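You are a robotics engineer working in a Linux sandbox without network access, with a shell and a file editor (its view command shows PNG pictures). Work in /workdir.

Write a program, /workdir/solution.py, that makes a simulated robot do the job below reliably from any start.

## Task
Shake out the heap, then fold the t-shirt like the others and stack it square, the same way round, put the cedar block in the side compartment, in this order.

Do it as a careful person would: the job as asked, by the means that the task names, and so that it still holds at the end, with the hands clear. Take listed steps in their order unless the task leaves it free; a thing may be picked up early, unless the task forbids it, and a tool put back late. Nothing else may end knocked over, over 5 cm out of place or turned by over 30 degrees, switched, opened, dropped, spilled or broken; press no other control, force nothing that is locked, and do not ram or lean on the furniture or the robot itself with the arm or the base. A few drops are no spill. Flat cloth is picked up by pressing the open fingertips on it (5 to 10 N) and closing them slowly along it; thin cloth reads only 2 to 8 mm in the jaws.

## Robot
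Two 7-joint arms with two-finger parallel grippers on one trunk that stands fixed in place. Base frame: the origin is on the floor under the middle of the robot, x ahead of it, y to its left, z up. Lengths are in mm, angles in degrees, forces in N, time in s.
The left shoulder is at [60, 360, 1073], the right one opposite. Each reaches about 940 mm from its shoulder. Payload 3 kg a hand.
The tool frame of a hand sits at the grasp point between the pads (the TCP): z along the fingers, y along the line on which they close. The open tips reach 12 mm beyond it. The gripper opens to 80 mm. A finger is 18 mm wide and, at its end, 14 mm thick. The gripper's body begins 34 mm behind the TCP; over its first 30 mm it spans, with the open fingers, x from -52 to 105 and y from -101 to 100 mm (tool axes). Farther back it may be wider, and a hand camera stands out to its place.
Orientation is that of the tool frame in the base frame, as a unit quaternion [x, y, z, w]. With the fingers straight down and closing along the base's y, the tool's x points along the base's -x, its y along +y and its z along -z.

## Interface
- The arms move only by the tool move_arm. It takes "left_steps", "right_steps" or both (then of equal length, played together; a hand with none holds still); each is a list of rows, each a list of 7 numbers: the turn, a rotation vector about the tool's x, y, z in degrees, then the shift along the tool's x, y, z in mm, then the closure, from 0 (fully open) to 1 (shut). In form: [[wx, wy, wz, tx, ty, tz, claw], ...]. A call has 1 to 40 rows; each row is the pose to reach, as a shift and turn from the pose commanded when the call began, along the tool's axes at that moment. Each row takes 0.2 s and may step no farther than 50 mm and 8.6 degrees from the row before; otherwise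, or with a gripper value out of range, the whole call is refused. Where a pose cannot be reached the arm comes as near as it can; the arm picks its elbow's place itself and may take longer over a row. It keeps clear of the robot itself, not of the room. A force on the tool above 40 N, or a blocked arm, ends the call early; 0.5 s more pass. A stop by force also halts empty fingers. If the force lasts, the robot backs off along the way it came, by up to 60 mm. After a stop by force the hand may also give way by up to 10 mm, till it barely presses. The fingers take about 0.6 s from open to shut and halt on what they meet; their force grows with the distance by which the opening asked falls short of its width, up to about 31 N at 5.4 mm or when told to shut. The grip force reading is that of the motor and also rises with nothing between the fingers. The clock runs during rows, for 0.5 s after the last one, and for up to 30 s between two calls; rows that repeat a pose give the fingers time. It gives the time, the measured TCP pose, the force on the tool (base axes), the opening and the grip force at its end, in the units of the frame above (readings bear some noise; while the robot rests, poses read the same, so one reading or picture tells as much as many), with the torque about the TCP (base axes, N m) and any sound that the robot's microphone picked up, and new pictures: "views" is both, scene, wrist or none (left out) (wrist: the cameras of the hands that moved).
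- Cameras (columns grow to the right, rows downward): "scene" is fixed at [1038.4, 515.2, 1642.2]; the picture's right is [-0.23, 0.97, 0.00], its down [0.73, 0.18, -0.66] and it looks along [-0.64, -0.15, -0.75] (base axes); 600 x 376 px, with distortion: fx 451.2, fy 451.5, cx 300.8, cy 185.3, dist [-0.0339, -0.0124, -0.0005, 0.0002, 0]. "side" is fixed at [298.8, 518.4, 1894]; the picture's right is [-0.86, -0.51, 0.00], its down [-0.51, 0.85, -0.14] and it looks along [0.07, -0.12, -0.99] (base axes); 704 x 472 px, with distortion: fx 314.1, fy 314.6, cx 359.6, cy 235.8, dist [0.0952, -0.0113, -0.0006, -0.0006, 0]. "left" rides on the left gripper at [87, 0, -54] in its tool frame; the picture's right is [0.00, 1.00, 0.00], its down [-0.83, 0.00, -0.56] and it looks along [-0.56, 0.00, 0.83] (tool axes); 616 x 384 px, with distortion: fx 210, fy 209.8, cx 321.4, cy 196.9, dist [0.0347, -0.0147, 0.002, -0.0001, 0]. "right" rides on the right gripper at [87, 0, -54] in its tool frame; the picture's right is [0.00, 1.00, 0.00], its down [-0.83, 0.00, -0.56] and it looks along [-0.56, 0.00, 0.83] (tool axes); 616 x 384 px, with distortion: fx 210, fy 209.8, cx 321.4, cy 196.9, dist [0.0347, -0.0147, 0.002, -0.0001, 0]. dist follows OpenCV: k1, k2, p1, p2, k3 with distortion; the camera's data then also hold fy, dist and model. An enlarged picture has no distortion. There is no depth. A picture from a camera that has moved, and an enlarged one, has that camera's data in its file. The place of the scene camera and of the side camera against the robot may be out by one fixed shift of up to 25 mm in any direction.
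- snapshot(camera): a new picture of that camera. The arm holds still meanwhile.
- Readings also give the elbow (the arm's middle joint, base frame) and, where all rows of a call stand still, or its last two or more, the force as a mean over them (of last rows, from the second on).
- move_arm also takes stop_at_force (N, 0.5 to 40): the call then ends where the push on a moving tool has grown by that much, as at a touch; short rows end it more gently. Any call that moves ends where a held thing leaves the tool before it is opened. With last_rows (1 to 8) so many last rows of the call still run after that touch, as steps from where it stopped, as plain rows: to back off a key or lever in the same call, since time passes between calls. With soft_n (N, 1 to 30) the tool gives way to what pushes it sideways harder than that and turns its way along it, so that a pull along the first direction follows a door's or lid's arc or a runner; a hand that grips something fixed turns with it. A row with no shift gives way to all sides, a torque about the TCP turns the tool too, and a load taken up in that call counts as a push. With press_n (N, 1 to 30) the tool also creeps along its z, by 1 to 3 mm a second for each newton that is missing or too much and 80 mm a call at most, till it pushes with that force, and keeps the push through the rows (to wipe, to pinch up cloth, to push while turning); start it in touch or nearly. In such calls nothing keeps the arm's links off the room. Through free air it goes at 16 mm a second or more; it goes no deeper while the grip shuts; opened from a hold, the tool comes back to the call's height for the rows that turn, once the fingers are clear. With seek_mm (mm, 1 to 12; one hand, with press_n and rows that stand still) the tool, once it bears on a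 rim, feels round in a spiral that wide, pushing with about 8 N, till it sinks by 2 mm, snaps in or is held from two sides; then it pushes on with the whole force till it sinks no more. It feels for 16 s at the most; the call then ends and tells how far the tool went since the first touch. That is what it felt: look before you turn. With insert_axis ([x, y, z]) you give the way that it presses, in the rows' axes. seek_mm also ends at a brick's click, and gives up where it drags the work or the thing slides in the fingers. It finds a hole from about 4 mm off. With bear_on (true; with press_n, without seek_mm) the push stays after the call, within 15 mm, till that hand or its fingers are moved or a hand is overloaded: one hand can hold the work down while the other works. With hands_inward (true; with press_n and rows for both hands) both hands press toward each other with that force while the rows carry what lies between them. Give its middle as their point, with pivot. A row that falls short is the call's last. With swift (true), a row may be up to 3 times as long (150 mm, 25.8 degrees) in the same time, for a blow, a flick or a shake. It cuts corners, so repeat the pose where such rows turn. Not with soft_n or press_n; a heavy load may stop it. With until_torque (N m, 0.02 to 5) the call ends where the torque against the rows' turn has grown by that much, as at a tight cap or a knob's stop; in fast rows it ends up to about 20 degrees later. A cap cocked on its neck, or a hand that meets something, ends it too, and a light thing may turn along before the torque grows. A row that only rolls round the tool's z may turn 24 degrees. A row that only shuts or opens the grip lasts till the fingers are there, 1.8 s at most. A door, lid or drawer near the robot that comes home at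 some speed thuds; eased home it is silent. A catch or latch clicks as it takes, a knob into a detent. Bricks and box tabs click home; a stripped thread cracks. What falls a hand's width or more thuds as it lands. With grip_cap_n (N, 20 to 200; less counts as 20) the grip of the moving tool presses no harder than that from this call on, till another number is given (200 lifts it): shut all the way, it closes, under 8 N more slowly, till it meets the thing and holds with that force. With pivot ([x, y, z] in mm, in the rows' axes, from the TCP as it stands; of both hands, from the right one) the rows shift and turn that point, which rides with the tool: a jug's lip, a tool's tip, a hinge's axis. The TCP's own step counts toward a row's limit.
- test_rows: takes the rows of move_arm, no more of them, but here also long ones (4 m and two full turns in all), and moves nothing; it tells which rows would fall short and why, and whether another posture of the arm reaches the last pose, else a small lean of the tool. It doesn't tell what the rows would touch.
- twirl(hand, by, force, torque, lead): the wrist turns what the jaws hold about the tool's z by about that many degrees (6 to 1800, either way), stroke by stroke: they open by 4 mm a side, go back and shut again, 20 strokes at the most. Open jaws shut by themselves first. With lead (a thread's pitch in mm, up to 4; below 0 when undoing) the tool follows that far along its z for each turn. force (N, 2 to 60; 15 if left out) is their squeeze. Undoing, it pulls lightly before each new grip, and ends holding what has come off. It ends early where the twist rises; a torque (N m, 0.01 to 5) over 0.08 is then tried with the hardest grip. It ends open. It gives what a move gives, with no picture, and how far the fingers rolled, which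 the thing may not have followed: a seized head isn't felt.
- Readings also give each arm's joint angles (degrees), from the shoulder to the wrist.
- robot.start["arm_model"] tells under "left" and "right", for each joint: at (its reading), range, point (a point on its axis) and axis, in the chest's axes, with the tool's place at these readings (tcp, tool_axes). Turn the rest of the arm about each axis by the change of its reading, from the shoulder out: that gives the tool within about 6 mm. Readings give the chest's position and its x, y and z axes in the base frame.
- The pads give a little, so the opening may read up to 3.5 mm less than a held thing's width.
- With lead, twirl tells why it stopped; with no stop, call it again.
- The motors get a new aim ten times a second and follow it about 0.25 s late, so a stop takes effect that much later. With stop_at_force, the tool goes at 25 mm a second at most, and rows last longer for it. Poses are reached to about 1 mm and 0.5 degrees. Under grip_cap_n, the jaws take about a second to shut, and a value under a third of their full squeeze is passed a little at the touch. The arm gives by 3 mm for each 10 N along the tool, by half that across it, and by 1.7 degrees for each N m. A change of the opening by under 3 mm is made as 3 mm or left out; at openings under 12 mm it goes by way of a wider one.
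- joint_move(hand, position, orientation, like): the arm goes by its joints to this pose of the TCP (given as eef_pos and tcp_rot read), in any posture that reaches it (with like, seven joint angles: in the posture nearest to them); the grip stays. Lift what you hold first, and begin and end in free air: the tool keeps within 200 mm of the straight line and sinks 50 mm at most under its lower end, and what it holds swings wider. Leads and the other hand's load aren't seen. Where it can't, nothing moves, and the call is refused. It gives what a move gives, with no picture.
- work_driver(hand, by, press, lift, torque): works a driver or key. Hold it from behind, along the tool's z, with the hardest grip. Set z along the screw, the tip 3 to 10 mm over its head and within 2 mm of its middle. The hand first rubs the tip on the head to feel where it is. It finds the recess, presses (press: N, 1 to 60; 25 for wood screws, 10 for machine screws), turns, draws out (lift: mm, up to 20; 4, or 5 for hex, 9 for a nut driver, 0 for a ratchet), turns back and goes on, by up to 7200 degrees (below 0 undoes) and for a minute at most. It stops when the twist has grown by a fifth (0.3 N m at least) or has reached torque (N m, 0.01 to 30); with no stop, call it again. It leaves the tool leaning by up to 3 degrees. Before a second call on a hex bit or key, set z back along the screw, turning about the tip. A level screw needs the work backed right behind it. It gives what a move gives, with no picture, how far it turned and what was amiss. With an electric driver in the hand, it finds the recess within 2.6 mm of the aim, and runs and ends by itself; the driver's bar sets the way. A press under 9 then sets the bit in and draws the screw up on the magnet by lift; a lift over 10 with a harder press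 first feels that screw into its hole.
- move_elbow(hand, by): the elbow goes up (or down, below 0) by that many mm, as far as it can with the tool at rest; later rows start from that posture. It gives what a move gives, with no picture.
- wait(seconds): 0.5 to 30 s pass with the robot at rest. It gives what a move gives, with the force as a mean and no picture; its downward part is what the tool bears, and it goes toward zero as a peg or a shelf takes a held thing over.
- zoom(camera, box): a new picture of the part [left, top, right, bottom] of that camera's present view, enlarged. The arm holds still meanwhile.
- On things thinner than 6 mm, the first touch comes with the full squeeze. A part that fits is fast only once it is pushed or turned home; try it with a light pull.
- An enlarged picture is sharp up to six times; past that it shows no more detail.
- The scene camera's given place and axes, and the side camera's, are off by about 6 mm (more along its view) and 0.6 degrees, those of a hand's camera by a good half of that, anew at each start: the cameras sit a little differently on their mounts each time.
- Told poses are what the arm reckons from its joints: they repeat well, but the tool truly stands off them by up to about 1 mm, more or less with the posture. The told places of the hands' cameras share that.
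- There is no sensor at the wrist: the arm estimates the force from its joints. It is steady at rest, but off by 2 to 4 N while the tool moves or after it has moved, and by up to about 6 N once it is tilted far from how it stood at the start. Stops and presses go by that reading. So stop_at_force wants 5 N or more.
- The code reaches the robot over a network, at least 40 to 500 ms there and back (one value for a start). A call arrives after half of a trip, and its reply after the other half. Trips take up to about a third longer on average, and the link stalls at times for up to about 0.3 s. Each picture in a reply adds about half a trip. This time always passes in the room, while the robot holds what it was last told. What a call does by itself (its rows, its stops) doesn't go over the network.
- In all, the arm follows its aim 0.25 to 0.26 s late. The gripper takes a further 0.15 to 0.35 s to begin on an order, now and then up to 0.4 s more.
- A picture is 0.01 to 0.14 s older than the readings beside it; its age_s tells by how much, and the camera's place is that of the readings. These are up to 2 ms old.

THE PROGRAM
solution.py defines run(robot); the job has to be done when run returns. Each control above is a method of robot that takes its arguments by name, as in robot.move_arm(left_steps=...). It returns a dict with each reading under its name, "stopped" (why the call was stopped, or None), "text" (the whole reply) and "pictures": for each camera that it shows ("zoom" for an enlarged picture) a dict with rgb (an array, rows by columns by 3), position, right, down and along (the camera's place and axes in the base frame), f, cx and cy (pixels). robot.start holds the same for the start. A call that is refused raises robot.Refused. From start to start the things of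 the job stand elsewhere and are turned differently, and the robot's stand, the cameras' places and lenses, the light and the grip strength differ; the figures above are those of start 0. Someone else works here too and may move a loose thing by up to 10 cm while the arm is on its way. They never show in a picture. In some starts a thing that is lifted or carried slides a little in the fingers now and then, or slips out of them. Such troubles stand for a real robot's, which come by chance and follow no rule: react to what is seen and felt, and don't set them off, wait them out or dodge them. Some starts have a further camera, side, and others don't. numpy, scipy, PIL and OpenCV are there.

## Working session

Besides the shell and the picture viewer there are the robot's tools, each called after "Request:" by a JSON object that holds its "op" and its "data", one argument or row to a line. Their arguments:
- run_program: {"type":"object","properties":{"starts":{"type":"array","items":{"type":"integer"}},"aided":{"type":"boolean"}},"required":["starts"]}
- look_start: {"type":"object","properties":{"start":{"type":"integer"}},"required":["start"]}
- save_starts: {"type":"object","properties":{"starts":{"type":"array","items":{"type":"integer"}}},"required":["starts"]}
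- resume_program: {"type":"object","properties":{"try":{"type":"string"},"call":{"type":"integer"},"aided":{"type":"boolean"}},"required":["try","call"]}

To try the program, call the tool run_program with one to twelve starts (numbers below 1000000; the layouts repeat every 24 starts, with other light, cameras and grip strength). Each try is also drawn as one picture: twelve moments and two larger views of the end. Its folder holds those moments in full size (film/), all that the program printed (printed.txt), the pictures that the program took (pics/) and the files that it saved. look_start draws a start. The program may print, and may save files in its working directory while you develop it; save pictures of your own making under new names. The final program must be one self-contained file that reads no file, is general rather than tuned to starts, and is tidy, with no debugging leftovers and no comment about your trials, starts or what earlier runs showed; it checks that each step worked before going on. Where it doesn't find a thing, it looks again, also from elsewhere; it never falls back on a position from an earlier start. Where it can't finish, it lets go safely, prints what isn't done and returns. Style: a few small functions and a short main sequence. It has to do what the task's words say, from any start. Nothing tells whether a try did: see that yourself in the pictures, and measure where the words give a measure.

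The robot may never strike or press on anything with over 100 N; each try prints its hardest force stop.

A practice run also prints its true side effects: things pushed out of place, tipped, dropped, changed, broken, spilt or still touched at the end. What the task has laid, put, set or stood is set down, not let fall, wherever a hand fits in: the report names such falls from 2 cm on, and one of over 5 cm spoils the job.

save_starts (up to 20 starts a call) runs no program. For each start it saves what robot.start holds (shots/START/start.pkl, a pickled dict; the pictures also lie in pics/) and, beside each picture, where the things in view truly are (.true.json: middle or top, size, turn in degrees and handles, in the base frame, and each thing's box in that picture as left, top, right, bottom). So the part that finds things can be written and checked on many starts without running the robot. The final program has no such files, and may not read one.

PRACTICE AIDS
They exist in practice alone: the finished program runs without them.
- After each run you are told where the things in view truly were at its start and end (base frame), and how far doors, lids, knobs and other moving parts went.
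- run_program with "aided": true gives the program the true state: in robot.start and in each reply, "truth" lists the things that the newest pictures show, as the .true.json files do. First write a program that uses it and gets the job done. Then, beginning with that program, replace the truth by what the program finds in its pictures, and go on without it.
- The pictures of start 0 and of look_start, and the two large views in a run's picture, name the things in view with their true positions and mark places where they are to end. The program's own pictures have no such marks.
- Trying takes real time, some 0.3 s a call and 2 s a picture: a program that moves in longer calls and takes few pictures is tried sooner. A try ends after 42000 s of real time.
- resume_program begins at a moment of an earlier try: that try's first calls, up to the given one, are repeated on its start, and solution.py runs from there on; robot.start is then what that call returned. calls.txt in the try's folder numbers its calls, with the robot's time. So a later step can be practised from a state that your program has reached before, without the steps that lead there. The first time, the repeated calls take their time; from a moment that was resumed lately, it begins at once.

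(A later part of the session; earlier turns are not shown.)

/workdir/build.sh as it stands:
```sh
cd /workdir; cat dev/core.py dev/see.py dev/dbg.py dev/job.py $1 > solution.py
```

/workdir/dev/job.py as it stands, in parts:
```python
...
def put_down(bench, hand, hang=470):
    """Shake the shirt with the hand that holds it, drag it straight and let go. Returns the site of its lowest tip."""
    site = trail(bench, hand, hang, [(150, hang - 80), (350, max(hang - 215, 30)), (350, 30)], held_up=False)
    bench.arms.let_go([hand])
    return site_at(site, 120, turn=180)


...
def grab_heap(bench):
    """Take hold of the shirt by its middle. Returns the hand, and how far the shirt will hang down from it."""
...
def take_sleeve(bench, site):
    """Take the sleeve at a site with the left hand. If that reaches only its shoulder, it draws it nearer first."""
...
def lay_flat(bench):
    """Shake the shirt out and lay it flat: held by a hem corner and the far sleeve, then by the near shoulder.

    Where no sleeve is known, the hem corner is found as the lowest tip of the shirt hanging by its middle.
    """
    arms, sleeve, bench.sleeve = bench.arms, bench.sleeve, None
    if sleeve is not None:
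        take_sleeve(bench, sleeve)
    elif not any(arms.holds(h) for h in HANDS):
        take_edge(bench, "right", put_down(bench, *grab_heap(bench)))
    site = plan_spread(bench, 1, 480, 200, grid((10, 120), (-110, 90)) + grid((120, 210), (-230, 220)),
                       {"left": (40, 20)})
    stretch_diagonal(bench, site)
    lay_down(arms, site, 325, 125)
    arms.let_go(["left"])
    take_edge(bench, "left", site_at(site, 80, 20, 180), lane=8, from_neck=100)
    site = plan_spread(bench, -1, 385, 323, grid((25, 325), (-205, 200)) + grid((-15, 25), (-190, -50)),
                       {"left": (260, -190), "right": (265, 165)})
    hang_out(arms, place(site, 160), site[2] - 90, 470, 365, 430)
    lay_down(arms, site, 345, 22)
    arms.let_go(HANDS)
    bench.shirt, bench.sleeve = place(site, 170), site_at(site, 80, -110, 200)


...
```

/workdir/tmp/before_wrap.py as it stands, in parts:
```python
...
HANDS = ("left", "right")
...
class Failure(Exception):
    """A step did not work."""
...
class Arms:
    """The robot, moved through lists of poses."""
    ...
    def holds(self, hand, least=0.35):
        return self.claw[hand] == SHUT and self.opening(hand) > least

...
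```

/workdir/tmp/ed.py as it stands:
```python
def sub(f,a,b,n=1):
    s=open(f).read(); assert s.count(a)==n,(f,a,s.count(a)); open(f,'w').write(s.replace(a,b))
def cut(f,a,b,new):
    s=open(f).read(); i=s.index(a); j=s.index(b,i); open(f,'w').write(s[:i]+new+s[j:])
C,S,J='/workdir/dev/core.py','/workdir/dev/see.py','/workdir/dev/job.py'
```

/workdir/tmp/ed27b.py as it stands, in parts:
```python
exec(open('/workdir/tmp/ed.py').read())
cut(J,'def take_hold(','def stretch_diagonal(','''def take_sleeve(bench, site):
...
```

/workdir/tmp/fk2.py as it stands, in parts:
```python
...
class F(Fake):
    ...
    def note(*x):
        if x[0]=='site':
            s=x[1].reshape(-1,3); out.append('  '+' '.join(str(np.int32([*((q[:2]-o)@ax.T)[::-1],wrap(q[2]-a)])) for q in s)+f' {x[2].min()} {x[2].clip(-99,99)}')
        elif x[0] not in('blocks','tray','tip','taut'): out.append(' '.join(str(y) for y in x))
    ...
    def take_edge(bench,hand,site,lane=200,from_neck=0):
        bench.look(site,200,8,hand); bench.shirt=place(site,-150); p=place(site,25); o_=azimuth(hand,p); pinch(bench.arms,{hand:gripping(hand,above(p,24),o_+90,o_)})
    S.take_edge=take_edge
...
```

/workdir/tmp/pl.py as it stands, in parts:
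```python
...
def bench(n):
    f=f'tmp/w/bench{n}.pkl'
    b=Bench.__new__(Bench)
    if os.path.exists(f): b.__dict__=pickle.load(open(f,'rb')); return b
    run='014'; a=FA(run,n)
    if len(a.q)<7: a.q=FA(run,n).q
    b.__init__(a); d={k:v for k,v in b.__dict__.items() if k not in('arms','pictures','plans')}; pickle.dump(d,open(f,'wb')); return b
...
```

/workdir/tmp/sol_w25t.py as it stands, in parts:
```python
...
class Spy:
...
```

```bash
cd /workdir && cat > tmp/ed27c.py <<'E'
exec(open('/workdir/tmp/ed.py').read())
sub(J,'''    if sleeve is not None:
        take_sleeve(bench, sleeve)
    elif not any(arms.holds(h) for h in HANDS):
        take_edge(bench, "right", put_down(bench, *grab_heap(bench)))
''','''    if not any(arms.holds(h) for h in HANDS):
        if sleeve is None:
            take_edge(bench, "right", put_down(bench, *grab_heap(bench)))
        else:
            take_sleeve(bench, sleeve)
''')
E
python3 tmp/ed27c.py
cat > dev/w27.py <<'E'


STOP_S = 345
TRIAL = {"failed": False}
_run = run
_print = print
_inspect_flat = inspect_flat
_inspect_strip = inspect_strip
AT_STRIP = (244, 206, 246)
class Halt(BaseException):
    pass
def inspect_flat(bench):
    again = TRIAL["failed"]
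    try:
        ends = _inspect_flat(bench)
    except Failure as failure:
        if again and bench.arms.reply['time'] > 240:
            note('END', failure); _print('second flat:', failure)
            raise Halt()
        raise
    if again and bench.arms.reply['time'] > 240:
        note('END flat ok'); _print('second flat ok')
        raise Halt()
    if START not in AT_STRIP or again:
        raise Failure('forced')
    return ends
def inspect_strip(bench, strip):
    _inspect_strip(bench, strip)
    raise Failure('forced')
_call = Arms.call
def call(self, control, **arguments):
    if self.reply['time'] > STOP_S:
        raise Halt()
    return _call(self, control, **arguments)
Arms.call = call
def print(*a):
    TRIAL["failed"] = True
    note('PRINT', *a); _print(*a)
def run(robot):
    try:
        _run(Spy(robot))
    except Halt:
        note('HALT')
    raise RuntimeError("experiment only, stopped on purpose")
E
echo > dev/w0.py; sh build.sh dev/w0.py; ls -d runs/014_start* | sed 's/.*start//' | tr '\n' ' '
sed 's/S.find_flat_shirt=lambda p,near:(.8,st\[.shape.\]\[0\])/FF=[.5,.8]; S.find_flat_shirt=lambda p,near:(FF.pop(0) if len(FF)>1 else FF[0],st["shape"][0])/; s/p=place(site,25); o_/p=place(site,25); p=p-way(azimuth(hand,p))*max(radius(hand,p)-805,0); o_/' tmp/fk2.py > tmp/fk3.py; diff tmp/fk2.py tmp/fk3.py | wc -l
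for n in $(ls -d runs/014_start* | sed 's/.*start//'); do (TAUT=500,470,500 python3 tmp/fk3.py $n > tmp/dry_$n.txt 2>&1 &) ; done; sleep 100; for n in $(ls -d runs/014_start* | sed 's/.*start//'); do grep -E 'worst|Traceback|Error|AGAIN|END' tmp/dry_$n.txt | cut -c1-90 | tr '\n' '|'; echo; done
```

```text
101 102 104 107 110 111 112 118 96 97 98 99 8
```

```bash
cd /workdir && nproc; sleep 45; pgrep -fc fk3.py; for n in $(ls -d runs/014_start* | sed 's/.*start//'); do grep -E 'worst|Traceback|Error|AGAIN|END' tmp/dry_$n.txt | cut -c1-90 | tr '\n' '|'; echo; done; cat tmp/dry_101.txt | cut -c1-170 | head -40
```

```text
2
10
```

```bash
cd /workdir && for i in $(seq 100); do pgrep -f fk3.py >/dev/null || break; [ $(pgrep -fc 'python3 tmp/fk3') -eq 0 ] && break; sleep 3; done; for n in $(ls -d runs/014_start* | sed 's/.*start//'); do grep -E 'worst|Traceback|Error|AGAIN|END' tmp/dry_$n.txt | cut -c1-70 | tr '\n' '|'; echo; done; cat tmp/dry_101.txt | cut -c1-150 | head -40
```

```text
(no output)
```

```bash
cd /workdir && ps aux | grep fk3 | head -5; uptime; ls -la tmp/dry_* | head; free -m
```

```text
 02:32:50 up 1 day, 20:45,  0 users,  load average: 13.93, 7.19, 2.89
-rw-r--r-- 1 agent agent 0 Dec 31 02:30 tmp/dry_101.txt
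-rw-r--r-- 1 agent agent 0 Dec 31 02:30 tmp/dry_102.txt
-rw-r--r-- 1 agent agent 0 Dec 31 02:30 tmp/dry_104.txt
-rw-r--r-- 1 agent agent 0 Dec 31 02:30 tmp/dry_107.txt
-rw-r--r-- 1 agent agent 0 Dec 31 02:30 tmp/dry_110.txt
-rw-r--r-- 1 agent agent 0 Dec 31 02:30 tmp/dry_111.txt
-rw-r--r-- 1 agent agent 0 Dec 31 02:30 tmp/dry_112.txt
-rw-r--r-- 1 agent agent 0 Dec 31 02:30 tmp/dry_118.txt
-rw-r--r-- 1 agent agent 0 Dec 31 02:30 tmp/dry_96.txt
-rw-r--r-- 1 agent agent 0 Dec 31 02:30 tmp/dry_97.txt
               total        used        free      shared  buff/cache   available
Mem:            3984        1902        2139          13         133        2081
Swap:              0           0           0
```

```bash
cd /workdir && for i in $(seq 100); do [ $(ps aux | grep -c '[t]mp/fk3.py [0-9]') -eq 0 ] && break; sleep 3; done; for n in $(ls -d runs/014_start* | sed 's/.*start//'); do grep -E 'worst|Traceback|Error|AGAIN|END' tmp/dry_$n.txt | cut -c1-70 | tr '\n' '|'; echo; done; cat tmp/dry_101.txt | cut -c1-150 | head -40
```

```text
101 C sim 325 cpu 213 worst [ 707  114 -153   92]|AGAIN the shirt does not lie flat ['  File "/workdir/solution.py", lin|AGAIN the hands did not get opposite corners ['  File "/workdir/soluti|
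102 A sim 314 cpu 214 worst [ 709  114 -147   93]|AGAIN the shirt does not lie flat ['  File "/workdir/solution.py", lin|AGAIN the hands did not get opposite corners ['  File "/workdir/soluti|
104 B sim 332 cpu 212 worst [ 705  114 -175   97]|AGAIN the shirt does not lie flat ['  File "/workdir/solution.py", lin|AGAIN the hands did not get opposite corners ['  File "/workdir/soluti|
107 G sim 327 cpu 210 worst [ 716  114 -117   92]|AGAIN the shirt does not lie flat ['  File "/workdir/solution.py", lin|AGAIN the hands did not get opposite corners ['  File "/workdir/soluti|

111 H sim 343 cpu 211 worst [ 707  114 -180   86]|AGAIN the shirt does not lie flat ['  File "/workdir/solution.py", lin|AGAIN the hands did not get opposite corners ['  File "/workdir/soluti|

118 E sim 339 cpu 214 worst [ 705  114 -121   97]|AGAIN the shirt does not lie flat ['  File "/workdir/solution.py", lin|AGAIN the hands did not get opposite corners ['  File "/workdir/soluti|
96 I sim 339 cpu 212 worst [ 710  114 -179  105]|AGAIN the shirt does not lie flat ['  File "/workdir/solution.py", lin|AGAIN the hands did not get opposite corners ['  File "/workdir/soluti|
97 A sim 326 cpu 211 worst [ 716  114 -183   89]|AGAIN the shirt does not lie flat ['  File "/workdir/solution.py", lin|AGAIN the hands did not get opposite corners ['  File "/workdir/soluti|
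98 F sim 326 cpu 215 worst [ 709  114 -150  101]|AGAIN the shirt does not lie flat ['  File "/workdir/solution.py", lin|AGAIN the hands did not get opposite corners ['  File "/workdir/soluti|
99 I sim 339 cpu 215 worst [ 710  114 -179  107]|AGAIN the shirt does not lie flat ['  File "/workdir/solution.py", lin|AGAIN the hands did not get opposite corners ['  File "/workdir/soluti|
Beginning the shirt again: the shirt does not lie flat.
Beginning the shirt again: the hands did not get opposite corners.
101 C sim 325 cpu 213 worst [ 707  114 -153   92]
bench [783.2 637.2 281. ] [765.6 661.6 372.5] [ 700.7 -380.6] [614.  -50.5 170. ]
  [ 37 123  15] [ 343   77 -121] -6 [ 4  8 99 17 99 99 99 15 99  7 99 99 99 24 22 82 99 99 -6 50]
  [-279  169  -97] 40 [99 99 99 40 98 51 99 99]
run-up 0 0 0
  [246  63 -27] 48 [57 99 99 48 81 99 61]
  [241  78 -53] 32 [35 42 99 32 32 99 81 99]
run-up 0 50 5
  [118 351 171] 19 [46 33 99 24 55 99 75 99 19]
flat 0.5 [733.5 193.   81.8]
AGAIN the shirt does not lie flat ['  File "/workdir/solution.py", line 1231, in stack_shirt', '                      ~~~~~~~~~~~~^^^^^^^', '    raise
  [246  63 -27] 48 [57 99 99 48 81 99 61]
  [ 11 102  81] 47 [99 99 47 51 52 99 99 99]
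run-up 40 100 6
AGAIN the hands did not get opposite corners ['  File "/workdir/solution.py", line 1105, in lay_flat', '    ~~~~~~~~~~~~~~~~^^^^^^^^^^^^^', '    raise
  [246  63 -27] 48 [57 99 99 48 81 99 61]
  [241  78 -53] 32 [35 42 99 32 32 99 81 99]
run-up 0 50 5
  [118 351 171] 19 [46 33 99 24 55 99 75 99 19]
flat 0.8 [733.5 193.   81.8]
neck [763.3 399.6  81.8] [851.8 -32.4] 218 [-205.9   68.9] [83.8]
strip [673.5  86.9  15.1] neck [214.    0.4] 0 [[-88, -89, -89, -89, -89, -89, -89], [89, 89, 89, 89, 89, 89, 89]]
  [ 342   74 -121] -4 [ 9 99 99 99 21 14 82 99 99 -4 50]
stack [-112.9  -94.2] [112.5  91.6] [225.5 185.8] misfit 4 bulge 2 [[-92, -92, -92, -92, -92], [90, 90, 90, 89, 90]]
collar -1
route ('left', array([746.4, 511.9, 371. ]), 5)
```

```bash
cd /workdir && for n in 96 97 98 99 101 102 104 107 111 118; do echo -n "$(grep -h worst tmp/dry_$n.txt | cut -c1-6) "; grep -A3 'AGAIN the shirt does not' tmp/dry_$n.txt | tail -2 | tr '\n' ' '; echo; done
```

```text
96 I s   [-463   46   99] 2 [99 82  4 14  2 39 99 99] run-up 0 100 10 
97 A s   [ 61 171  43] 91 [99 99 97 91 99 99 99 99] run-up -20 150 13 
98 F s   [30 91 92] 42 [99 99 42 47 43 99 99 99] run-up 60 150 9 
99 I s   [-416   55  101] 9 [99 40 11 21  9 36 99 99] run-up 0 150 15 
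101 C    [ 11 102  81] 47 [99 99 47 51 52 99 99 99] run-up 40 100 6 
102 A    [ 93 152  83] 77 [99 99 99 77 99 99 99 99] run-up 0 100 10 
104 B    [-452  179  128] 19 [99 24 99 19 99 37 19 99] run-up 20 50 3 
107 G    [182  97  36] 51 [99 51 99 51 55 99 55 99] run-up 0 100 7 
111 H    [ 47 207 121] 74 [99 99 94 74 99 94 99 99] run-up 0 100 10 
118 E    [-40 137  61] 73 [99 96 87 73 95 99 88 99] run-up 0 100 10 
```

```bash
cd /workdir && sh build.sh dev/w27.py && python3 -c "import ast;ast.parse(open('solution.py').read())" && rm -f log.txt
```

```text
(no output)
```

Request:
{"op": "run_program", "data": {
  "starts": [248,218,207,193,216,217,204,221,244,246,206,227],
  "aided": true
}}

```text
start 248: the program crashed; ended at 307 s after 125 calls; force stops 0; side effects: none; picture: runs/027_start248/film.png
truly, at the start (base frame, mm): yellow t-shirt middle [555.0, -140.0, 806.0], its own corners (two of the hem, then the upper outer ends) [[538.0, -132.0, 781.0], [570.0, -191.0, 781.0], [590.0, -228.0, 785.0], [492.0, -64.0, 781.0]], the middle of its top edge [552.0, -255.0, 781.0], 24% lying open; cedar block middle [466.0, 190.0, 791.0], turned -98.0 degrees; side compartment top [625.0, 755.0, 785.0], turned -91.0 degrees; battery middle [740.0, 260.0, 805.0], turned -48.0 degrees; checked napkin middle [585.0, 132.0, 803.0], its own corners [[675.0, 101.0, 807.0], [604.0, 62.0, 796.0], [573.0, 55.0, 794.0], [514.0, 173.0, 780.0]], 25% lying open; battery middle [740.0, 215.0, 805.0], turned 161.0 degrees; rechargeable battery middle [800.0, 260.0, 805.0], turned -71.0 degrees; photo slide middle [700.0, -90.0, 781.0], turned -91.0 degrees; rechargeable battery middle [800.0, 215.0, 805.0], turned -180.0 degrees
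truly, at the end (base frame, mm): yellow t-shirt middle [563.0, 549.0, 789.0], its own corners (two of the hem, then the upper outer ends) [[389.0, 347.0, 785.0], [436.0, 600.0, 782.0], [765.0, 636.0, 788.0], [453.0, 638.0, 781.0]], the middle of its top edge [695.0, 649.0, 782.0], 48% lying open; cedar block middle [466.0, 190.0, 791.0], turned -98.0 degrees; side compartment top [625.0, 755.0, 785.0], turned -91.0 degrees; sharpener crank middle [870.0, -456.0, 838.0], turned to 0.0 degrees (shut 0.0, open 360.0); blunt pencil middle [725.0, -352.0, 783.0], turned -84.0 degrees; viewer contact arm middle [894.0, -195.0, 903.0], turned to 100.0 degrees (shut 0.0, open 100.0); blunt pencil middle [725.0, -326.0, 783.0], turned -87.0 degrees; blunt pencil middle [725.0, -300.0, 783.0], turned -90.0 degrees; shavings drawer middle [863.0, -400.0, 799.0], slid to 0.0 (shut 0.0, open 45.0); viewer switch middle [800.0, -212.0, 816.0], turned to 0.0 degrees (shut 0.0, open 60.0); photo slide middle [700.0, -220.0, 781.0], turned -90.0 degrees
truly, parts that move: sharpener crank turns from 0 (shut) to 360 (open) degrees: 0 at the start, 0 to 0 on the way, 0 at the end; viewer contact arm turns from 0 (shut) to 100 (open) degrees: 100 at the start, 100 to 100 on the way, 100 at the end; shavings drawer slides from 0 (shut) to 45 (open) mm: 0 at the start, 0 to 0 on the way, 0 at the end; viewer switch turns from 0 (shut) to 60 (open) degrees: 0 at the start, 0 to 0 on the way, 0 at the end; desk stapler lever turns from 0 (shut) to 36 (open) degrees: -0 at the start, -0 to -0 on the way, -0 at the end; staple hatch turns from 0 (shut) to 100 (open) degrees: -0 at the start, -0 to -0 on the way, -0 at the end; number wheel turns from 0 (shut) to 270 (open) degrees: 0 at the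 start, 0 to 0 on the way, 0 at the end
Beginning the shirt again: forced.
Beginning the shirt again: the hands did not get opposite corners.
second flat: the shirt does not lie flat
Traceback (most recent call last):
  File "solution.py", line 1399, in run
    raise RuntimeError("experiment only, stopped on purpose")
RuntimeError: experiment only, stopped on purpose

start 218: the program crashed; ended at 266 s after 114 calls; force stops 0; side effects: none; picture: runs/027_start218/film.png
truly, at the start (base frame, mm): yellow t-shirt middle [734.0, -437.0, 806.0], its own corners (two of the hem, then the upper outer ends) [[717.0, -429.0, 781.0], [747.0, -489.0, 781.0], [766.0, -527.0, 785.0], [673.0, -359.0, 781.0]], the middle of its top edge [727.0, -552.0, 781.0], 24% lying open; cedar block middle [667.0, -99.0, 791.0], turned -70.0 degrees; side compartment top [799.0, 508.0, 785.0], turned -97.0 degrees
truly, at the end (base frame, mm): yellow t-shirt middle [690.0, 243.0, 785.0], its own corners (two of the hem, then the upper outer ends) [[595.0, 64.0, 678.0], [815.0, 84.0, 785.0], [847.0, 309.0, 789.0], [769.0, 207.0, 798.0]], the middle of its top edge [707.0, 372.0, 796.0], 46% lying open; cedar block middle [667.0, -99.0, 791.0], turned -70.0 degrees; side compartment top [799.0, 508.0, 785.0], turned -97.0 degrees
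truly, parts that move: viewer switch turns from 0 (shut) to 60 (open) degrees: 0 at the start, 0 to 0 on the way, 0 at the end; viewer contact arm turns from 0 (shut) to 100 (open) degrees: 100 at the start, 100 to 100 on the way, 100 at the end; shavings drawer slides from 0 (shut) to 45 (open) mm: 0 at the start, 0 to 0 on the way, 0 at the end; sharpener crank turns from 0 (shut) to 360 (open) degrees: 0 at the start, 0 to 0 on the way, 0 at the end
Beginning the shirt again: the shirt does not lie flat.
second flat: the shirt does not lie flat
Traceback (most recent call last):
  File "solution.py", line 1399, in run
    raise RuntimeError("experiment only, stopped on purpose")
RuntimeError: experiment only, stopped on purpose

start 207: the program crashed; ended at 262 s after 113 calls; force stops 0; side effects: none; picture: runs/027_start207/film.png
truly, at the start (base frame, mm): yellow t-shirt middle [616.0, -556.0, 806.0], its own corners (two of the hem, then the upper outer ends) [[598.0, -551.0, 781.0], [636.0, -606.0, 781.0], [660.0, -640.0, 785.0], [545.0, -488.0, 781.0]], the middle of its top edge [625.0, -671.0, 781.0], 24% lying open; cedar block middle [593.0, -198.0, 791.0], turned -95.0 degrees; side compartment top [674.0, 369.0, 785.0], turned -101.0 degrees; checked napkin middle [685.0, -267.0, 803.0], its own corners [[775.0, -299.0, 807.0], [705.0, -338.0, 796.0], [673.0, -345.0, 794.0], [614.0, -227.0, 780.0]], 25% lying open; battery middle [840.0, -140.0, 805.0], turned -48.0 degrees; photo slide middle [800.0, -490.0, 781.0], turned -91.0 degrees; sorting table middle drawer middle [711.0, 0.0, 683.0], slid to 0.0 (shut 0.0, open 288.0); battery middle [840.0, -185.0, 805.0], turned 161.0 degrees; rechargeable battery middle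 [900.0, -140.0, 805.0], turned -71.0 degrees; photo slide middle [800.0, -555.0, 781.0], turned -84.0 degrees; sorting table right drawer middle [711.0, -506.0, 683.0], slid to 0.0 (shut 0.0, open 288.0); rechargeable battery middle [900.0, -185.0, 805.0], turned -180.0 degrees
truly, at the end (base frame, mm): yellow t-shirt middle [679.0, 117.0, 786.0], its own corners (two of the hem, then the upper outer ends) [[515.0, -80.0, 817.0], [804.0, -85.0, 794.0], [913.0, 207.0, 785.0], [573.0, 166.0, 781.0]], the middle of its top edge [675.0, 297.0, 782.0], 80% lying open; cedar block middle [593.0, -198.0, 791.0], turned -95.0 degrees; side compartment top [674.0, 369.0, 785.0], turned -101.0 degrees; checked napkin middle [685.0, -267.0, 803.0], its own corners [[776.0, -298.0, 807.0], [704.0, -336.0, 792.0], [672.0, -345.0, 793.0], [614.0, -227.0, 780.0]], 25% lying open; photo slide middle [800.0, -490.0, 781.0], turned -91.0 degrees; coin saucer middle [870.0, -360.0, 789.0], turned 90.0 degrees; photo slide middle [800.0, -555.0, 781.0], turned -84.0 degrees
truly, parts that move: sorting table middle drawer slides from 0 (shut) to 288 (open) mm: 0 at the start, 0 to 0 on the way, 0 at the end; sorting table right drawer slides from 0 (shut) to 288 (open) mm: 0 at the start, 0 to 0 on the way, 0 at the end; viewer switch turns from 0 (shut) to 60 (open) degrees: 0 at the start, 0 to 0 on the way, 0 at the end; shavings drawer slides from 0 (shut) to 45 (open) mm: 0 at the start, 0 to 0 on the way, 0 at the end; sharpener crank turns from 0 (shut) to 360 (open) degrees: 0 at the start, 0 to 0 on the way, 0 at the end; viewer contact arm turns from 0 (shut) to 100 (open) degrees: 100 at the start, 100 to 100 on the way, 100 at the end; number wheel turns from 0 (shut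) to 270 (open) degrees: 0 at the start, 0 to 0 on the way, 0 at the end; desk stapler lever turns from 0 (shut) to 36 (open) degrees: -0 at the start, -0 to -0 on the way, -0 at the end
Beginning the shirt again: forced.
second flat ok
Traceback (most recent call last):
  File "solution.py", line 1399, in run
    raise RuntimeError("experiment only, stopped on purpose")
RuntimeError: experiment only, stopped on purpose

start 193: the program crashed; ended at 261 s after 112 calls; force stops 0; side effects: none; picture: runs/027_start193/film.png
truly, at the start (base frame, mm): yellow t-shirt middle [552.0, -377.0, 806.0], its own corners (two of the hem, then the upper outer ends) [[535.0, -369.0, 781.0], [564.0, -429.0, 781.0], [584.0, -467.0, 785.0], [492.0, -299.0, 781.0]], the middle of its top edge [544.0, -492.0, 781.0], 24% lying open; cedar block middle [477.0, -95.0, 791.0], turned -85.0 degrees; side compartment top [649.0, 459.0, 785.0], turned -78.0 degrees; checked napkin middle [585.0, -168.0, 803.0], its own corners [[675.0, -199.0, 807.0], [604.0, -238.0, 796.0], [573.0, -245.0, 794.0], [514.0, -127.0, 780.0]], 25% lying open; photo slide middle [700.0, -390.0, 781.0], turned -91.0 degrees; photo slide middle [700.0, -455.0, 781.0], turned -84.0 degrees; battery middle [740.0, -40.0, 805.0], turned -48.0 degrees; photo slide middle [700.0, -520.0, 781.0], turned -90.0 degrees; battery middle [740.0, -85.0, 805.0], turned 161.0 degrees; viewer switch middle [800.0, -512.0, 816.0], turned to 0.0 degrees (shut 0.0, open 60.0); rechargeable battery middle [800.0, -40.0, 805.0], turned -71.0 degrees; coin saucer middle [770.0, -260.0, 789.0], turned 90.0 degrees; blunt pencil middle [725.0, -600.0, 783.0], turned -90.0 degrees; rechargeable battery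 middle [800.0, -85.0, 805.0], turned -180.0 degrees; viewer contact arm middle [894.0, -495.0, 903.0], turned to 100.0 degrees (shut 0.0, open 100.0); slide viewer middle [843.0, -463.0, 827.0], turned -79.0 degrees
truly, at the end (base frame, mm): yellow t-shirt middle [675.0, 196.0, 785.0], its own corners (two of the hem, then the upper outer ends) [[426.0, 123.0, 782.0], [614.0, -40.0, 782.0], [915.0, 119.0, 782.0], [642.0, 326.0, 781.0]], the middle of its top edge [792.0, 338.0, 782.0], 82% lying open; cedar block middle [477.0, -95.0, 791.0], turned -85.0 degrees; side compartment top [649.0, 459.0, 785.0], turned -78.0 degrees; viewer contact arm middle [894.0, -495.0, 903.0], turned to 100.0 degrees (shut 0.0, open 100.0); photo slide middle [700.0, -390.0, 781.0], turned -91.0 degrees; viewer switch middle [800.0, -512.0, 816.0], turned to 0.0 degrees (shut 0.0, open 60.0); photo slide middle [700.0, -455.0, 781.0], turned -84.0 degrees; slide viewer middle [843.0, -463.0, 827.0], turned -79.0 degrees; photo slide middle [700.0, -520.0, 781.0], turned -90.0 degrees; coin saucer middle [770.0, -260.0, 789.0], turned 90.0 degrees; blunt pencil middle [725.0, -600.0, 783.0], turned -90.0 degrees
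truly, parts that move: viewer switch turns from 0 (shut) to 60 (open) degrees: 0 at the start, 0 to 0 on the way, 0 at the end; viewer contact arm turns from 0 (shut) to 100 (open) degrees: 100 at the start, 100 to 100 on the way, 100 at the end; repeat switch slides from 0 (shut) to 30 (open) mm: 0 at the start, 0 to 0 on the way, 0 at the end; shavings drawer slides from 0 (shut) to 45 (open) mm: 0 at the start, 0 to 0 on the way, 0 at the end; sharpener crank turns from 0 (shut) to 360 (open) degrees: 0 at the start, 0 to 0 on the way, 0 at the end; desk stapler lever turns from 0 (shut) to 36 (open) degrees: -0 at the start, -0 to -0 on the way, -0 at the end; staple hatch turns from 0 (shut) to 100 (open) degrees: -0 at the start, -0 to -0 on the way, -0 at the end; number wheel turns from 0 (shut) to 270 (open) degrees: 0 at the start, 0 to 0 on the way, 0 at the end
Beginning the shirt again: forced.
second flat ok
Traceback (most recent call last):
  File "solution.py", line 1399, in run
    raise RuntimeError("experiment only, stopped on purpose")
RuntimeError: experiment only, stopped on purpose

start 216: the program crashed; ended at 307 s after 128 calls; force stops 2, the hardest at 66 N; side effects: none; picture: runs/027_start216/film.png
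truly, at the start (base frame, mm): yellow t-shirt middle [767.0, 113.0, 806.0], its own corners (two of the hem, then the upper outer ends) [[751.0, 103.0, 781.0], [817.0, 93.0, 781.0], [859.0, 88.0, 785.0], [668.0, 107.0, 781.0]], the middle of its top edge [857.0, 41.0, 781.0], 24% lying open; cedar block middle [512.0, 281.0, 791.0], turned -50.0 degrees; side compartment top [172.0, 808.0, 785.0], turned -39.0 degrees; checked napkin middle [638.0, 330.0, 803.0], its own corners [[724.0, 372.0, 807.0], [702.0, 295.0, 796.0], [684.0, 267.0, 794.0], [559.0, 309.0, 780.0]], 25% lying open; battery middle [658.0, 530.0, 805.0], turned -3.0 degrees; battery middle [689.0, 499.0, 805.0], turned -154.0 degrees
truly, at the end (base frame, mm): yellow t-shirt middle [407.0, 590.0, 785.0], its own corners (two of the hem, then the upper outer ends) [[285.0, 388.0, 747.0], [528.0, 375.0, 783.0], [630.0, 688.0, 781.0], [330.0, 682.0, 781.0]], the middle of its top edge [401.0, 781.0, 782.0], 80% lying open; cedar block middle [512.0, 281.0, 791.0], turned -50.0 degrees; side compartment top [172.0, 808.0, 785.0], turned -39.0 degrees; battery middle [658.0, 530.0, 805.0], turned -3.0 degrees
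truly, parts that move: sorting table right drawer slides from 0 (shut) to 288 (open) mm: 0 at the start, 0 to 0 on the way, 0 at the end; viewer switch turns from 0 (shut) to 60 (open) degrees: 0 at the start, 0 to 0 on the way, 0 at the end; viewer contact arm turns from 0 (shut) to 100 (open) degrees: 100 at the start, 100 to 100 on the way, 100 at the end; shavings drawer slides from 0 (shut) to 45 (open) mm: 0 at the start, 0 to 0 on the way, 0 at the end; sorting table middle drawer slides from 0 (shut) to 288 (open) mm: 0 at the start, 0 to 0 on the way, 0 at the end; hole punch lever turns from 0 (shut) to 40 (open) degrees: -0 at the start, -0 to -0 on the way, -0 at the end
Beginning the shirt again: forced.
Beginning the shirt again: the shirt is not where it was.
Beginning the shirt again: the shirt is not where it was.
second flat ok
Traceback (most recent call last):
  File "solution.py", line 1399, in run
    raise RuntimeError("experiment only, stopped on purpose")
RuntimeError: experiment only, stopped on purpose

start 217: the program crashed; ended at 346 s after 122 calls; force stops 0; side effects: child tee is still touched; picture: runs/027_start217/film.png
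truly, at the start (base frame, mm): yellow t-shirt middle [552.0, -377.0, 806.0], its own corners (two of the hem, then the upper outer ends) [[535.0, -369.0, 781.0], [565.0, -429.0, 781.0], [584.0, -467.0, 785.0], [492.0, -299.0, 781.0]], the middle of its top edge [544.0, -492.0, 781.0], 24% lying open; cedar block middle [478.0, -95.0, 791.0], turned -85.0 degrees; side compartment top [649.0, 459.0, 785.0], turned -78.0 degrees; checked napkin middle [585.0, -167.0, 803.0], its own corners [[675.0, -199.0, 807.0], [605.0, -238.0, 796.0], [573.0, -245.0, 794.0], [514.0, -127.0, 780.0]], 25% lying open; photo slide middle [700.0, -390.0, 781.0], turned -91.0 degrees; photo slide middle [700.0, -455.0, 781.0], turned -84.0 degrees; coin saucer middle [770.0, -260.0, 789.0], turned 90.0 degrees; photo slide middle [700.0, -520.0, 781.0], turned -90.0 degrees; battery middle [740.0, -85.0, 805.0], turned 161.0 degrees; battery middle [740.0, -40.0, 805.0], turned -48.0 degrees
truly, at the end (base frame, mm): yellow t-shirt middle [700.0, 136.0, 1135.0], its own corners (two of the hem, then the upper outer ends) [[562.0, -11.0, 1238.0], [590.0, 3.0, 1073.0], [765.0, 183.0, 903.0], [724.0, 269.0, 1157.0]], the middle of its top edge [803.0, 280.0, 1122.0], 23% lying open; cedar block middle [478.0, -95.0, 791.0], turned -85.0 degrees; side compartment top [649.0, 459.0, 785.0], turned -78.0 degrees
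truly, parts that move: viewer contact arm turns from 0 (shut) to 100 (open) degrees: 100 at the start, 100 to 100 on the way, 100 at the end; viewer switch turns from 0 (shut) to 60 (open) degrees: 0 at the start, 0 to 0 on the way, 0 at the end; shavings drawer slides from 0 (shut) to 45 (open) mm: 0 at the start, 0 to 0 on the way, 0 at the end; desk stapler lever turns from 0 (shut) to 36 (open) degrees: -0 at the start, -0 to -0 on the way, -0 at the end; number wheel turns from 0 (shut) to 270 (open) degrees: 0 at the start, 0 to 0 on the way, 0 at the end; staple hatch turns from 0 (shut) to 100 (open) degrees: -0 at the start, -0 to -0 on the way, -0 at the end; embosser lever turns from 0 (shut) to 35 (open) degrees: -0 at the start, -0 to -0 on the way, -0 at the end
Beginning the shirt again: forced.
Beginning the shirt again: the hands did not get opposite corners.
Traceback (most recent call last):
  File "solution.py", line 1399, in run
    raise RuntimeError("experiment only, stopped on purpose")
RuntimeError: experiment only, stopped on purpose

start 204: the program crashed; ended at 329 s after 118 calls; force stops 0; side effects: none; picture: runs/027_start204/film.png
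truly, at the start (base frame, mm): yellow t-shirt middle [623.0, -699.0, 806.0], its own corners (two of the hem, then the upper outer ends) [[604.0, -695.0, 781.0], [646.0, -747.0, 781.0], [673.0, -779.0, 785.0], [547.0, -636.0, 781.0]], the middle of its top edge [640.0, -813.0, 781.0], 24% lying open; cedar block middle [574.0, -395.0, 791.0], turned -92.0 degrees; side compartment top [701.0, 222.0, 785.0], turned -86.0 degrees; checked napkin middle [685.0, -467.0, 803.0], its own corners [[775.0, -499.0, 807.0], [705.0, -538.0, 796.0], [673.0, -545.0, 794.0], [614.0, -427.0, 780.0]], 25% lying open
truly, at the end (base frame, mm): yellow t-shirt middle [686.0, -20.0, 789.0], its own corners (two of the hem, then the upper outer ends) [[559.0, -181.0, 782.0], [547.0, 25.0, 781.0], [731.0, 70.0, 781.0], [829.0, -198.0, 799.0]], the middle of its top edge [852.0, 56.0, 782.0], 69% lying open; cedar block middle [574.0, -395.0, 791.0], turned -92.0 degrees; side compartment top [701.0, 222.0, 785.0], turned -86.0 degrees; checked napkin middle [685.0, -467.0, 803.0], its own corners [[775.0, -499.0, 807.0], [705.0, -538.0, 796.0], [673.0, -545.0, 794.0], [614.0, -427.0, 780.0]], 25% lying open; battery middle [840.0, -385.0, 805.0], turned 161.0 degrees; battery middle [840.0, -340.0, 805.0], turned -48.0 degrees; rechargeable battery middle [900.0, -385.0, 805.0], turned -180.0 degrees; battery middle [900.0, -430.0, 805.0], turned -157.0 degrees; rechargeable battery middle [900.0, -340.0, 805.0], turned -71.0 degrees
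truly, parts that move: viewer switch turns from 0 (shut) to 60 (open) degrees: 0 at the start, 0 to 0 on the way, 0 at the end; number wheel turns from 0 (shut) to 270 (open) degrees: 0 at the start, 0 to 0 on the way, 0 at the end; desk stapler lever turns from 0 (shut) to 36 (open) degrees: -0 at the start, -0 to -0 on the way, -0 at the end; repeat switch slides from 0 (shut) to 30 (open) mm: 0 at the start, 0 to 0 on the way, 0 at the end; adding machine plus key slides from 0 (shut) to 4 (open) mm: -0 at the start, -0 to -0 on the way, -0 at the end
Beginning the shirt again: the shirt does not lie flat.
second flat: the shirt does not lie flat
Traceback (most recent call last):
  File "solution.py", line 1399, in run
    raise RuntimeError("experiment only, stopped on purpose")
RuntimeError: experiment only, stopped on purpose

start 221: the program crashed; ended at 288 s after 114 calls; force stops 0; side effects: none; picture: runs/027_start221/film.png
truly, at the start (base frame, mm): yellow t-shirt middle [692.0, -383.0, 806.0], its own corners (two of the hem, then the upper outer ends) [[675.0, -374.0, 781.0], [702.0, -435.0, 781.0], [719.0, -474.0, 785.0], [636.0, -302.0, 781.0]], the middle of its top edge [678.0, -497.0, 781.0], 24% lying open; cedar block middle [615.0, -51.0, 791.0], turned -93.0 degrees; side compartment top [801.0, 523.0, 785.0], turned -79.0 degrees; checked napkin middle [735.0, -117.0, 803.0], its own corners [[825.0, -149.0, 808.0], [754.0, -188.0, 796.0], [723.0, -195.0, 795.0], [665.0, -76.0, 780.0]], 25% lying open; sorting table middle drawer middle [761.0, 150.0, 683.0], slid to 0.0 (shut 0.0, open 288.0)
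truly, at the end (base frame, mm): yellow t-shirt middle [705.0, 247.0, 787.0], its own corners (two of the hem, then the upper outer ends) [[554.0, 45.0, 782.0], [747.0, 31.0, 782.0], [955.0, 313.0, 782.0], [670.0, 340.0, 781.0]], the middle of its top edge [721.0, 431.0, 782.0], 73% lying open; cedar block middle [615.0, -51.0, 791.0], turned -93.0 degrees; side compartment top [801.0, 523.0, 785.0], turned -79.0 degrees; photo slide middle [850.0, -405.0, 781.0], turned -84.0 degrees; photo slide middle [850.0, -340.0, 781.0], turned -91.0 degrees; photo slide middle [850.0, -470.0, 781.0], turned -90.0 degrees
truly, parts that move: sorting table middle drawer slides from 0 (shut) to 288 (open) mm: 0 at the start, 0 to 0 on the way, 0 at the end; viewer switch turns from 0 (shut) to 60 (open) degrees: 0 at the start, 0 to 0 on the way, 0 at the end; viewer contact arm turns from 0 (shut) to 100 (open) degrees: 100 at the start, 100 to 100 on the way, 100 at the end; shavings drawer slides from 0 (shut) to 45 (open) mm: 0 at the start, 0 to 0 on the way, 0 at the end; sharpener crank turns from 0 (shut) to 360 (open) degrees: 0 at the start, 0 to 0 on the way, 0 at the end; number wheel turns from 0 (shut) to 270 (open) degrees: 0 at the start, 0 to 0 on the way, 0 at the end; desk stapler lever turns from 0 (shut) to 36 (open) degrees: -0 at the start, -0 to -0 on the way, -0 at the end
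Beginning the shirt again: forced.
second flat: the shirt does not lie flat
Traceback (most recent call last):
  File "solution.py", line 1399, in run
    raise RuntimeError("experiment only, stopped on purpose")
RuntimeError: experiment only, stopped on purpose

start 244: the program crashed; ended at 346 s after 136 calls; force stops 0; side effects: child tee is still touched; picture: runs/027_start244/film.png
truly, at the start (base frame, mm): yellow t-shirt middle [658.0, -478.0, 806.0], its own corners (two of the hem, then the upper outer ends) [[640.0, -472.0, 781.0], [677.0, -528.0, 781.0], [701.0, -563.0, 785.0], [589.0, -408.0, 781.0]], the middle of its top edge [664.0, -593.0, 781.0], 24% lying open; cedar block middle [607.0, -148.0, 791.0], turned -85.0 degrees; side compartment top [812.0, 462.0, 785.0], turned -76.0 degrees; checked napkin middle [735.0, -217.0, 803.0], its own corners [[825.0, -249.0, 807.0], [755.0, -288.0, 796.0], [723.0, -295.0, 794.0], [664.0, -177.0, 780.0]], 25% lying open; photo slide middle [850.0, -440.0, 781.0], turned -91.0 degrees; photo slide middle [850.0, -505.0, 781.0], turned -84.0 degrees; sorting table right drawer middle [761.0, -456.0, 683.0], slid to 0.0 (shut 0.0, open 288.0)
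truly, at the end (base frame, mm): yellow t-shirt middle [765.0, 185.0, 1129.0], its own corners (two of the hem, then the upper outer ends) [[764.0, 55.0, 973.0], [707.0, -66.0, 1195.0], [723.0, 193.0, 1028.0], [821.0, 363.0, 1033.0]], the middle of its top edge [760.0, 373.0, 1205.0], 22% lying open; cedar block middle [607.0, -148.0, 791.0], turned -85.0 degrees; side compartment top [812.0, 462.0, 785.0], turned -76.0 degrees; checked napkin middle [735.0, -217.0, 803.0], its own corners [[829.0, -246.0, 809.0], [753.0, -287.0, 794.0], [723.0, -293.0, 782.0], [664.0, -177.0, 780.0]], 25% lying open; battery middle [890.0, -90.0, 805.0], turned -48.0 degrees; battery middle [890.0, -135.0, 805.0], turned 161.0 degrees
truly, parts that move: sorting table right drawer slides from 0 (shut) to 288 (open) mm: 0 at the start, 0 to 0 on the way, 0 at the end; viewer switch turns from 0 (shut) to 60 (open) degrees: 0 at the start, 0 to 0 on the way, 0 at the end; shavings drawer slides from 0 (shut) to 45 (open) mm: 0 at the start, 0 to 0 on the way, 0 at the end; sharpener crank turns from 0 (shut) to 360 (open) degrees: 0 at the start, 0 to 0 on the way, 0 at the end; viewer contact arm turns from 0 (shut) to 100 (open) degrees: 100 at the start, 100 to 100 on the way, 100 at the end; number wheel turns from 0 (shut) to 270 (open) degrees: 0 at the start, 0 to 0 on the way, 0 at the end; desk stapler lever turns from 0 (shut) to 36 (open) degrees: -0 at the start, -0 to -0 on the way, -0 at the end
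Beginning the shirt again: forced.
Beginning the shirt again: the hands did not get opposite corners.
Traceback (most recent call last):
  File "solution.py", line 1399, in run
    raise RuntimeError("experiment only, stopped on purpose")
RuntimeError: experiment only, stopped on purpose

start 246: the program crashed; ended at 346 s after 141 calls; force stops 0; side effects: child tee is still touched; picture: runs/027_start246/film.png
truly, at the start (base frame, mm): yellow t-shirt middle [511.0, -361.0, 806.0], its own corners (two of the hem, then the upper outer ends) [[493.0, -356.0, 781.0], [532.0, -410.0, 781.0], [557.0, -444.0, 785.0], [439.0, -294.0, 781.0]], the middle of its top edge [522.0, -475.0, 781.0], 24% lying open; cedar block middle [476.0, -55.0, 791.0], turned -90.0 degrees; side compartment top [608.0, 539.0, 785.0], turned -97.0 degrees; photo slide middle [700.0, -340.0, 781.0], turned -91.0 degrees; checked napkin middle [585.0, -118.0, 803.0], its own corners [[675.0, -149.0, 807.0], [604.0, -188.0, 796.0], [573.0, -195.0, 794.0], [514.0, -77.0, 780.0]], 25% lying open; photo slide middle [700.0, -405.0, 781.0], turned -84.0 degrees; coin saucer middle [770.0, -210.0, 789.0], turned 90.0 degrees; photo slide middle [700.0, -470.0, 781.0], turned -90.0 degrees; viewer switch middle [800.0, -462.0, 816.0], turned to 0.0 degrees (shut 0.0, open 60.0); slide viewer middle [843.0, -413.0, 827.0], turned -79.0 degrees; viewer contact arm middle [894.0, -445.0, 903.0], turned to 100.0 degrees (shut 0.0, open 100.0); battery middle [740.0, 10.0, 805.0], turned -48.0 degrees; battery middle [800.0, -80.0, 805.0], turned -157.0 degrees; battery middle [740.0, -35.0, 805.0], turned 161.0 degrees; blunt pencil middle [725.0, -550.0, 783.0], turned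 -90.0 degrees; rechargeable battery middle [800.0, 10.0, 805.0], turned -71.0 degrees
truly, at the end (base frame, mm): yellow t-shirt middle [539.0, -20.0, 1015.0], its own corners (two of the hem, then the upper outer ends) [[578.0, -50.0, 791.0], [478.0, -33.0, 826.0], [492.0, 0.0, 1049.0], [517.0, 8.0, 948.0]], the middle of its top edge [546.0, 15.0, 1203.0], 8% lying open; cedar block middle [476.0, -55.0, 791.0], turned -90.0 degrees; side compartment top [608.0, 539.0, 785.0], turned -97.0 degrees; viewer contact arm middle [894.0, -445.0, 903.0], turned to 100.0 degrees (shut 0.0, open 100.0); viewer switch middle [800.0, -462.0, 816.0], turned to 0.0 degrees (shut 0.0, open 60.0); photo slide middle [700.0, -405.0, 781.0], turned -84.0 degrees; slide viewer middle [843.0, -413.0, 827.0], turned -79.0 degrees; photo slide middle [700.0, -340.0, 781.0], turned -91.0 degrees; photo slide middle [700.0, -470.0, 781.0], turned -90.0 degrees; blunt pencil middle [725.0, -550.0, 783.0], turned -90.0 degrees; blunt pencil middle [725.0, -576.0, 783.0], turned -87.0 degrees; coin saucer middle [770.0, -210.0, 789.0], turned 90.0 degrees
truly, parts that move: viewer switch turns from 0 (shut) to 60 (open) degrees: 0 at the start, 0 to 0 on the way, 0 at the end; viewer contact arm turns from 0 (shut) to 100 (open) degrees: 100 at the start, 100 to 100 on the way, 100 at the end; shavings drawer slides from 0 (shut) to 45 (open) mm: 0 at the start, 0 to 0 on the way, 0 at the end; sharpener crank turns from 0 (shut) to 360 (open) degrees: 0 at the start, 0 to 0 on the way, 0 at the end; number wheel turns from 0 (shut) to 270 (open) degrees: 0 at the start, 0 to 0 on the way, 0 at the end; desk stapler lever turns from 0 (shut) to 36 (open) degrees: -0 at the start,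 -0 to -0 on the way, -0 at the end; staple hatch turns from 0 (shut) to 100 (open) degrees: -0 at the start, -0 to -0 on the way, -0 at the end; embosser lever turns from 0 (shut) to 35 (open) degrees: -0 at the start, -0 to -0 on the way, -0 at the end
Beginning the shirt again: forced.
Beginning the shirt again: the hands did not get opposite corners.
Beginning the shirt again: the hands did not get opposite corners.
Traceback (most recent call last):
  File "solution.py", line 1399, in run
    raise RuntimeError("experiment only, stopped on purpose")
RuntimeError: experiment only, stopped on purpose

start 206: the program crashed; ended at 348 s after 143 calls; force stops 0; side effects: child tee is still touched; picture: runs/027_start206/film.png
truly, at the start (base frame, mm): yellow t-shirt middle [620.0, -373.0, 806.0], its own corners (two of the hem, then the upper outer ends) [[602.0, -366.0, 781.0], [636.0, -424.0, 781.0], [658.0, -459.0, 785.0], [553.0, -300.0, 781.0]], the middle of its top edge [621.0, -488.0, 781.0], 24% lying open; cedar block middle [559.0, -112.0, 791.0], turned -80.0 degrees; side compartment top [709.0, 483.0, 785.0], turned -86.0 degrees; checked napkin middle [685.0, -167.0, 803.0], its own corners [[775.0, -199.0, 808.0], [705.0, -238.0, 796.0], [672.0, -245.0, 794.0], [614.0, -126.0, 780.0]], 25% lying open; sorting table middle drawer middle [711.0, 100.0, 683.0], slid to 0.0 (shut 0.0, open 288.0); photo slide middle [800.0, -390.0, 781.0], turned -91.0 degrees; battery middle [840.0, -40.0, 805.0], turned -48.0 degrees; photo slide middle [800.0, -455.0, 781.0], turned -84.0 degrees; sorting table right drawer middle [711.0, -406.0, 683.0], slid to 0.0 (shut 0.0, open 288.0); battery middle [840.0, -85.0, 805.0],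 turned 161.0 degrees; photo slide middle [800.0, -520.0, 781.0], turned -90.0 degrees
truly, at the end (base frame, mm): yellow t-shirt middle [674.0, 246.0, 836.0], its own corners (two of the hem, then the upper outer ends) [[704.0, 152.0, 782.0], [648.0, 82.0, 783.0], [615.0, 153.0, 802.0], [737.0, 330.0, 846.0]], the middle of its top edge [692.0, 309.0, 929.0], 21% lying open; cedar block middle [559.0, -112.0, 791.0], turned -80.0 degrees; side compartment top [709.0, 483.0, 785.0], turned -86.0 degrees; battery middle [840.0, -40.0, 805.0], turned -48.0 degrees; checked napkin middle [684.0, -167.0, 803.0], its own corners [[775.0, -199.0, 807.0], [704.0, -237.0, 796.0], [669.0, -244.0, 791.0], [618.0, -131.0, 780.0]], 25% lying open; battery middle [840.0, -85.0, 805.0], turned 161.0 degrees; rechargeable battery middle [900.0, -40.0, 805.0], turned -71.0 degrees; rechargeable battery middle [900.0, -85.0, 805.0], turned -180.0 degrees; linen tray middle [701.0, 595.0, 791.0], turned -86.0 degrees; folded t-shirt middle [694.0, 624.0, 816.0], turned -85.0 degrees; battery middle [900.0, -130.0, 805.0], turned -157.0 degrees; folded t-shirt middle [699.0, 631.0, 795.0], turned -88.0 degrees; coin saucer middle [870.0, -260.0, 789.0], turned 90.0 degrees; coin middle [1009.0, -152.0, 781.0], turned -109.0 degrees
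truly, parts that move: sorting table middle drawer slides from 0 (shut) to 288 (open) mm: 0 at the start, 0 to 0 on the way, 0 at the end; sorting table right drawer slides from 0 (shut) to 288 (open) mm: 0 at the start, 0 to 0 on the way, 0 at the end; viewer contact arm turns from 0 (shut) to 100 (open) degrees: 100 at the start, 100 to 100 on the way, 100 at the end; viewer switch turns from 0 (shut) to 60 (open) degrees: 0 at the start, 0 to 0 on the way, 0 at the end; shavings drawer slides from 0 (shut) to 45 (open) mm: 0 at the start, 0 to 0 on the way, 0 at the end; sharpener crank turns from 0 (shut) to 360 (open) degrees: 0 at the start, 0 to 0 on the way, 0 at the end; desk stapler lever turns from 0 (shut) to 36 (open) degrees: -0 at the start, -0 to -0 on the way, -0 at the end; staple hatch turns from 0 (shut) to 100 (open) degrees: -0 at the start, -0 to -0 on the way, -0 at the end
Beginning the shirt again: forced.
Beginning the shirt again: the hands did not get opposite corners.
Beginning the shirt again: the hands did not get opposite corners.
Traceback (most recent call last):
  File "solution.py", line 1399, in run
    raise RuntimeError("experiment only, stopped on purpose")
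RuntimeError: experiment only, stopped on purpose

start 227: the program crashed; ended at 260 s after 113 calls; force stops 0; side effects: none; picture: runs/027_start227/film.png
truly, at the start (base frame, mm): yellow t-shirt middle [637.0, -725.0, 806.0], its own corners (two of the hem, then the upper outer ends) [[620.0, -716.0, 781.0], [647.0, -777.0, 781.0], [664.0, -816.0, 785.0], [581.0, -644.0, 781.0]], the middle of its top edge [623.0, -839.0, 781.0], 24% lying open; cedar block middle [565.0, -395.0, 791.0], turned -82.0 degrees; side compartment top [701.0, 216.0, 785.0], turned -84.0 degrees; checked napkin middle [685.0, -467.0, 803.0], its own corners [[775.0, -499.0, 807.0], [705.0, -538.0, 796.0], [673.0, -545.0, 794.0], [614.0, -427.0, 780.0]], 25% lying open
truly, at the end (base frame, mm): yellow t-shirt middle [687.0, -54.0, 785.0], its own corners (two of the hem, then the upper outer ends) [[593.0, -301.0, 782.0], [815.0, -229.0, 784.0], [897.0, 72.0, 792.0], [501.0, -8.0, 781.0]], the middle of its top edge [653.0, 138.0, 782.0], 86% lying open; cedar block middle [565.0, -395.0, 791.0], turned -82.0 degrees; side compartment top [701.0, 216.0, 785.0], turned -84.0 degrees; checked napkin middle [685.0, -467.0, 803.0], its own corners [[775.0, -499.0, 807.0], [705.0, -538.0, 796.0], [673.0, -545.0, 794.0], [614.0, -427.0, 780.0]], 25% lying open; battery middle [840.0, -385.0, 805.0], turned 161.0 degrees; battery middle [840.0, -340.0, 805.0], turned -48.0 degrees; rechargeable battery middle [900.0, -385.0, 805.0], turned -180.0 degrees; battery middle [900.0, -430.0, 805.0], turned -157.0 degrees; rechargeable battery middle [900.0, -340.0, 805.0], turned -71.0 degrees
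truly, parts that move: viewer switch turns from 0 (shut) to 60 (open) degrees: 0 at the start, 0 to 0 on the way, 0 at the end; number wheel turns from 0 (shut) to 270 (open) degrees: 0 at the start, 0 to 0 on the way, 0 at the end; desk stapler lever turns from 0 (shut) to 36 (open) degrees: -0 at the start, -0 to -0 on the way, -0 at the end; repeat switch slides from 0 (shut) to 30 (open) mm: 0 at the start, 0 to 0 on the way, 0 at the end; adding machine plus key slides from 0 (shut) to 4 (open) mm: -0 at the start, -0 to -0 on the way, -0 at the end
Beginning the shirt again: the shirt lies on its front.
second flat ok
Traceback (most recent call last):
  File "solution.py", line 1399, in run
    raise RuntimeError("experiment only, stopped on purpose")
RuntimeError: experiment only, stopped on purpose
```

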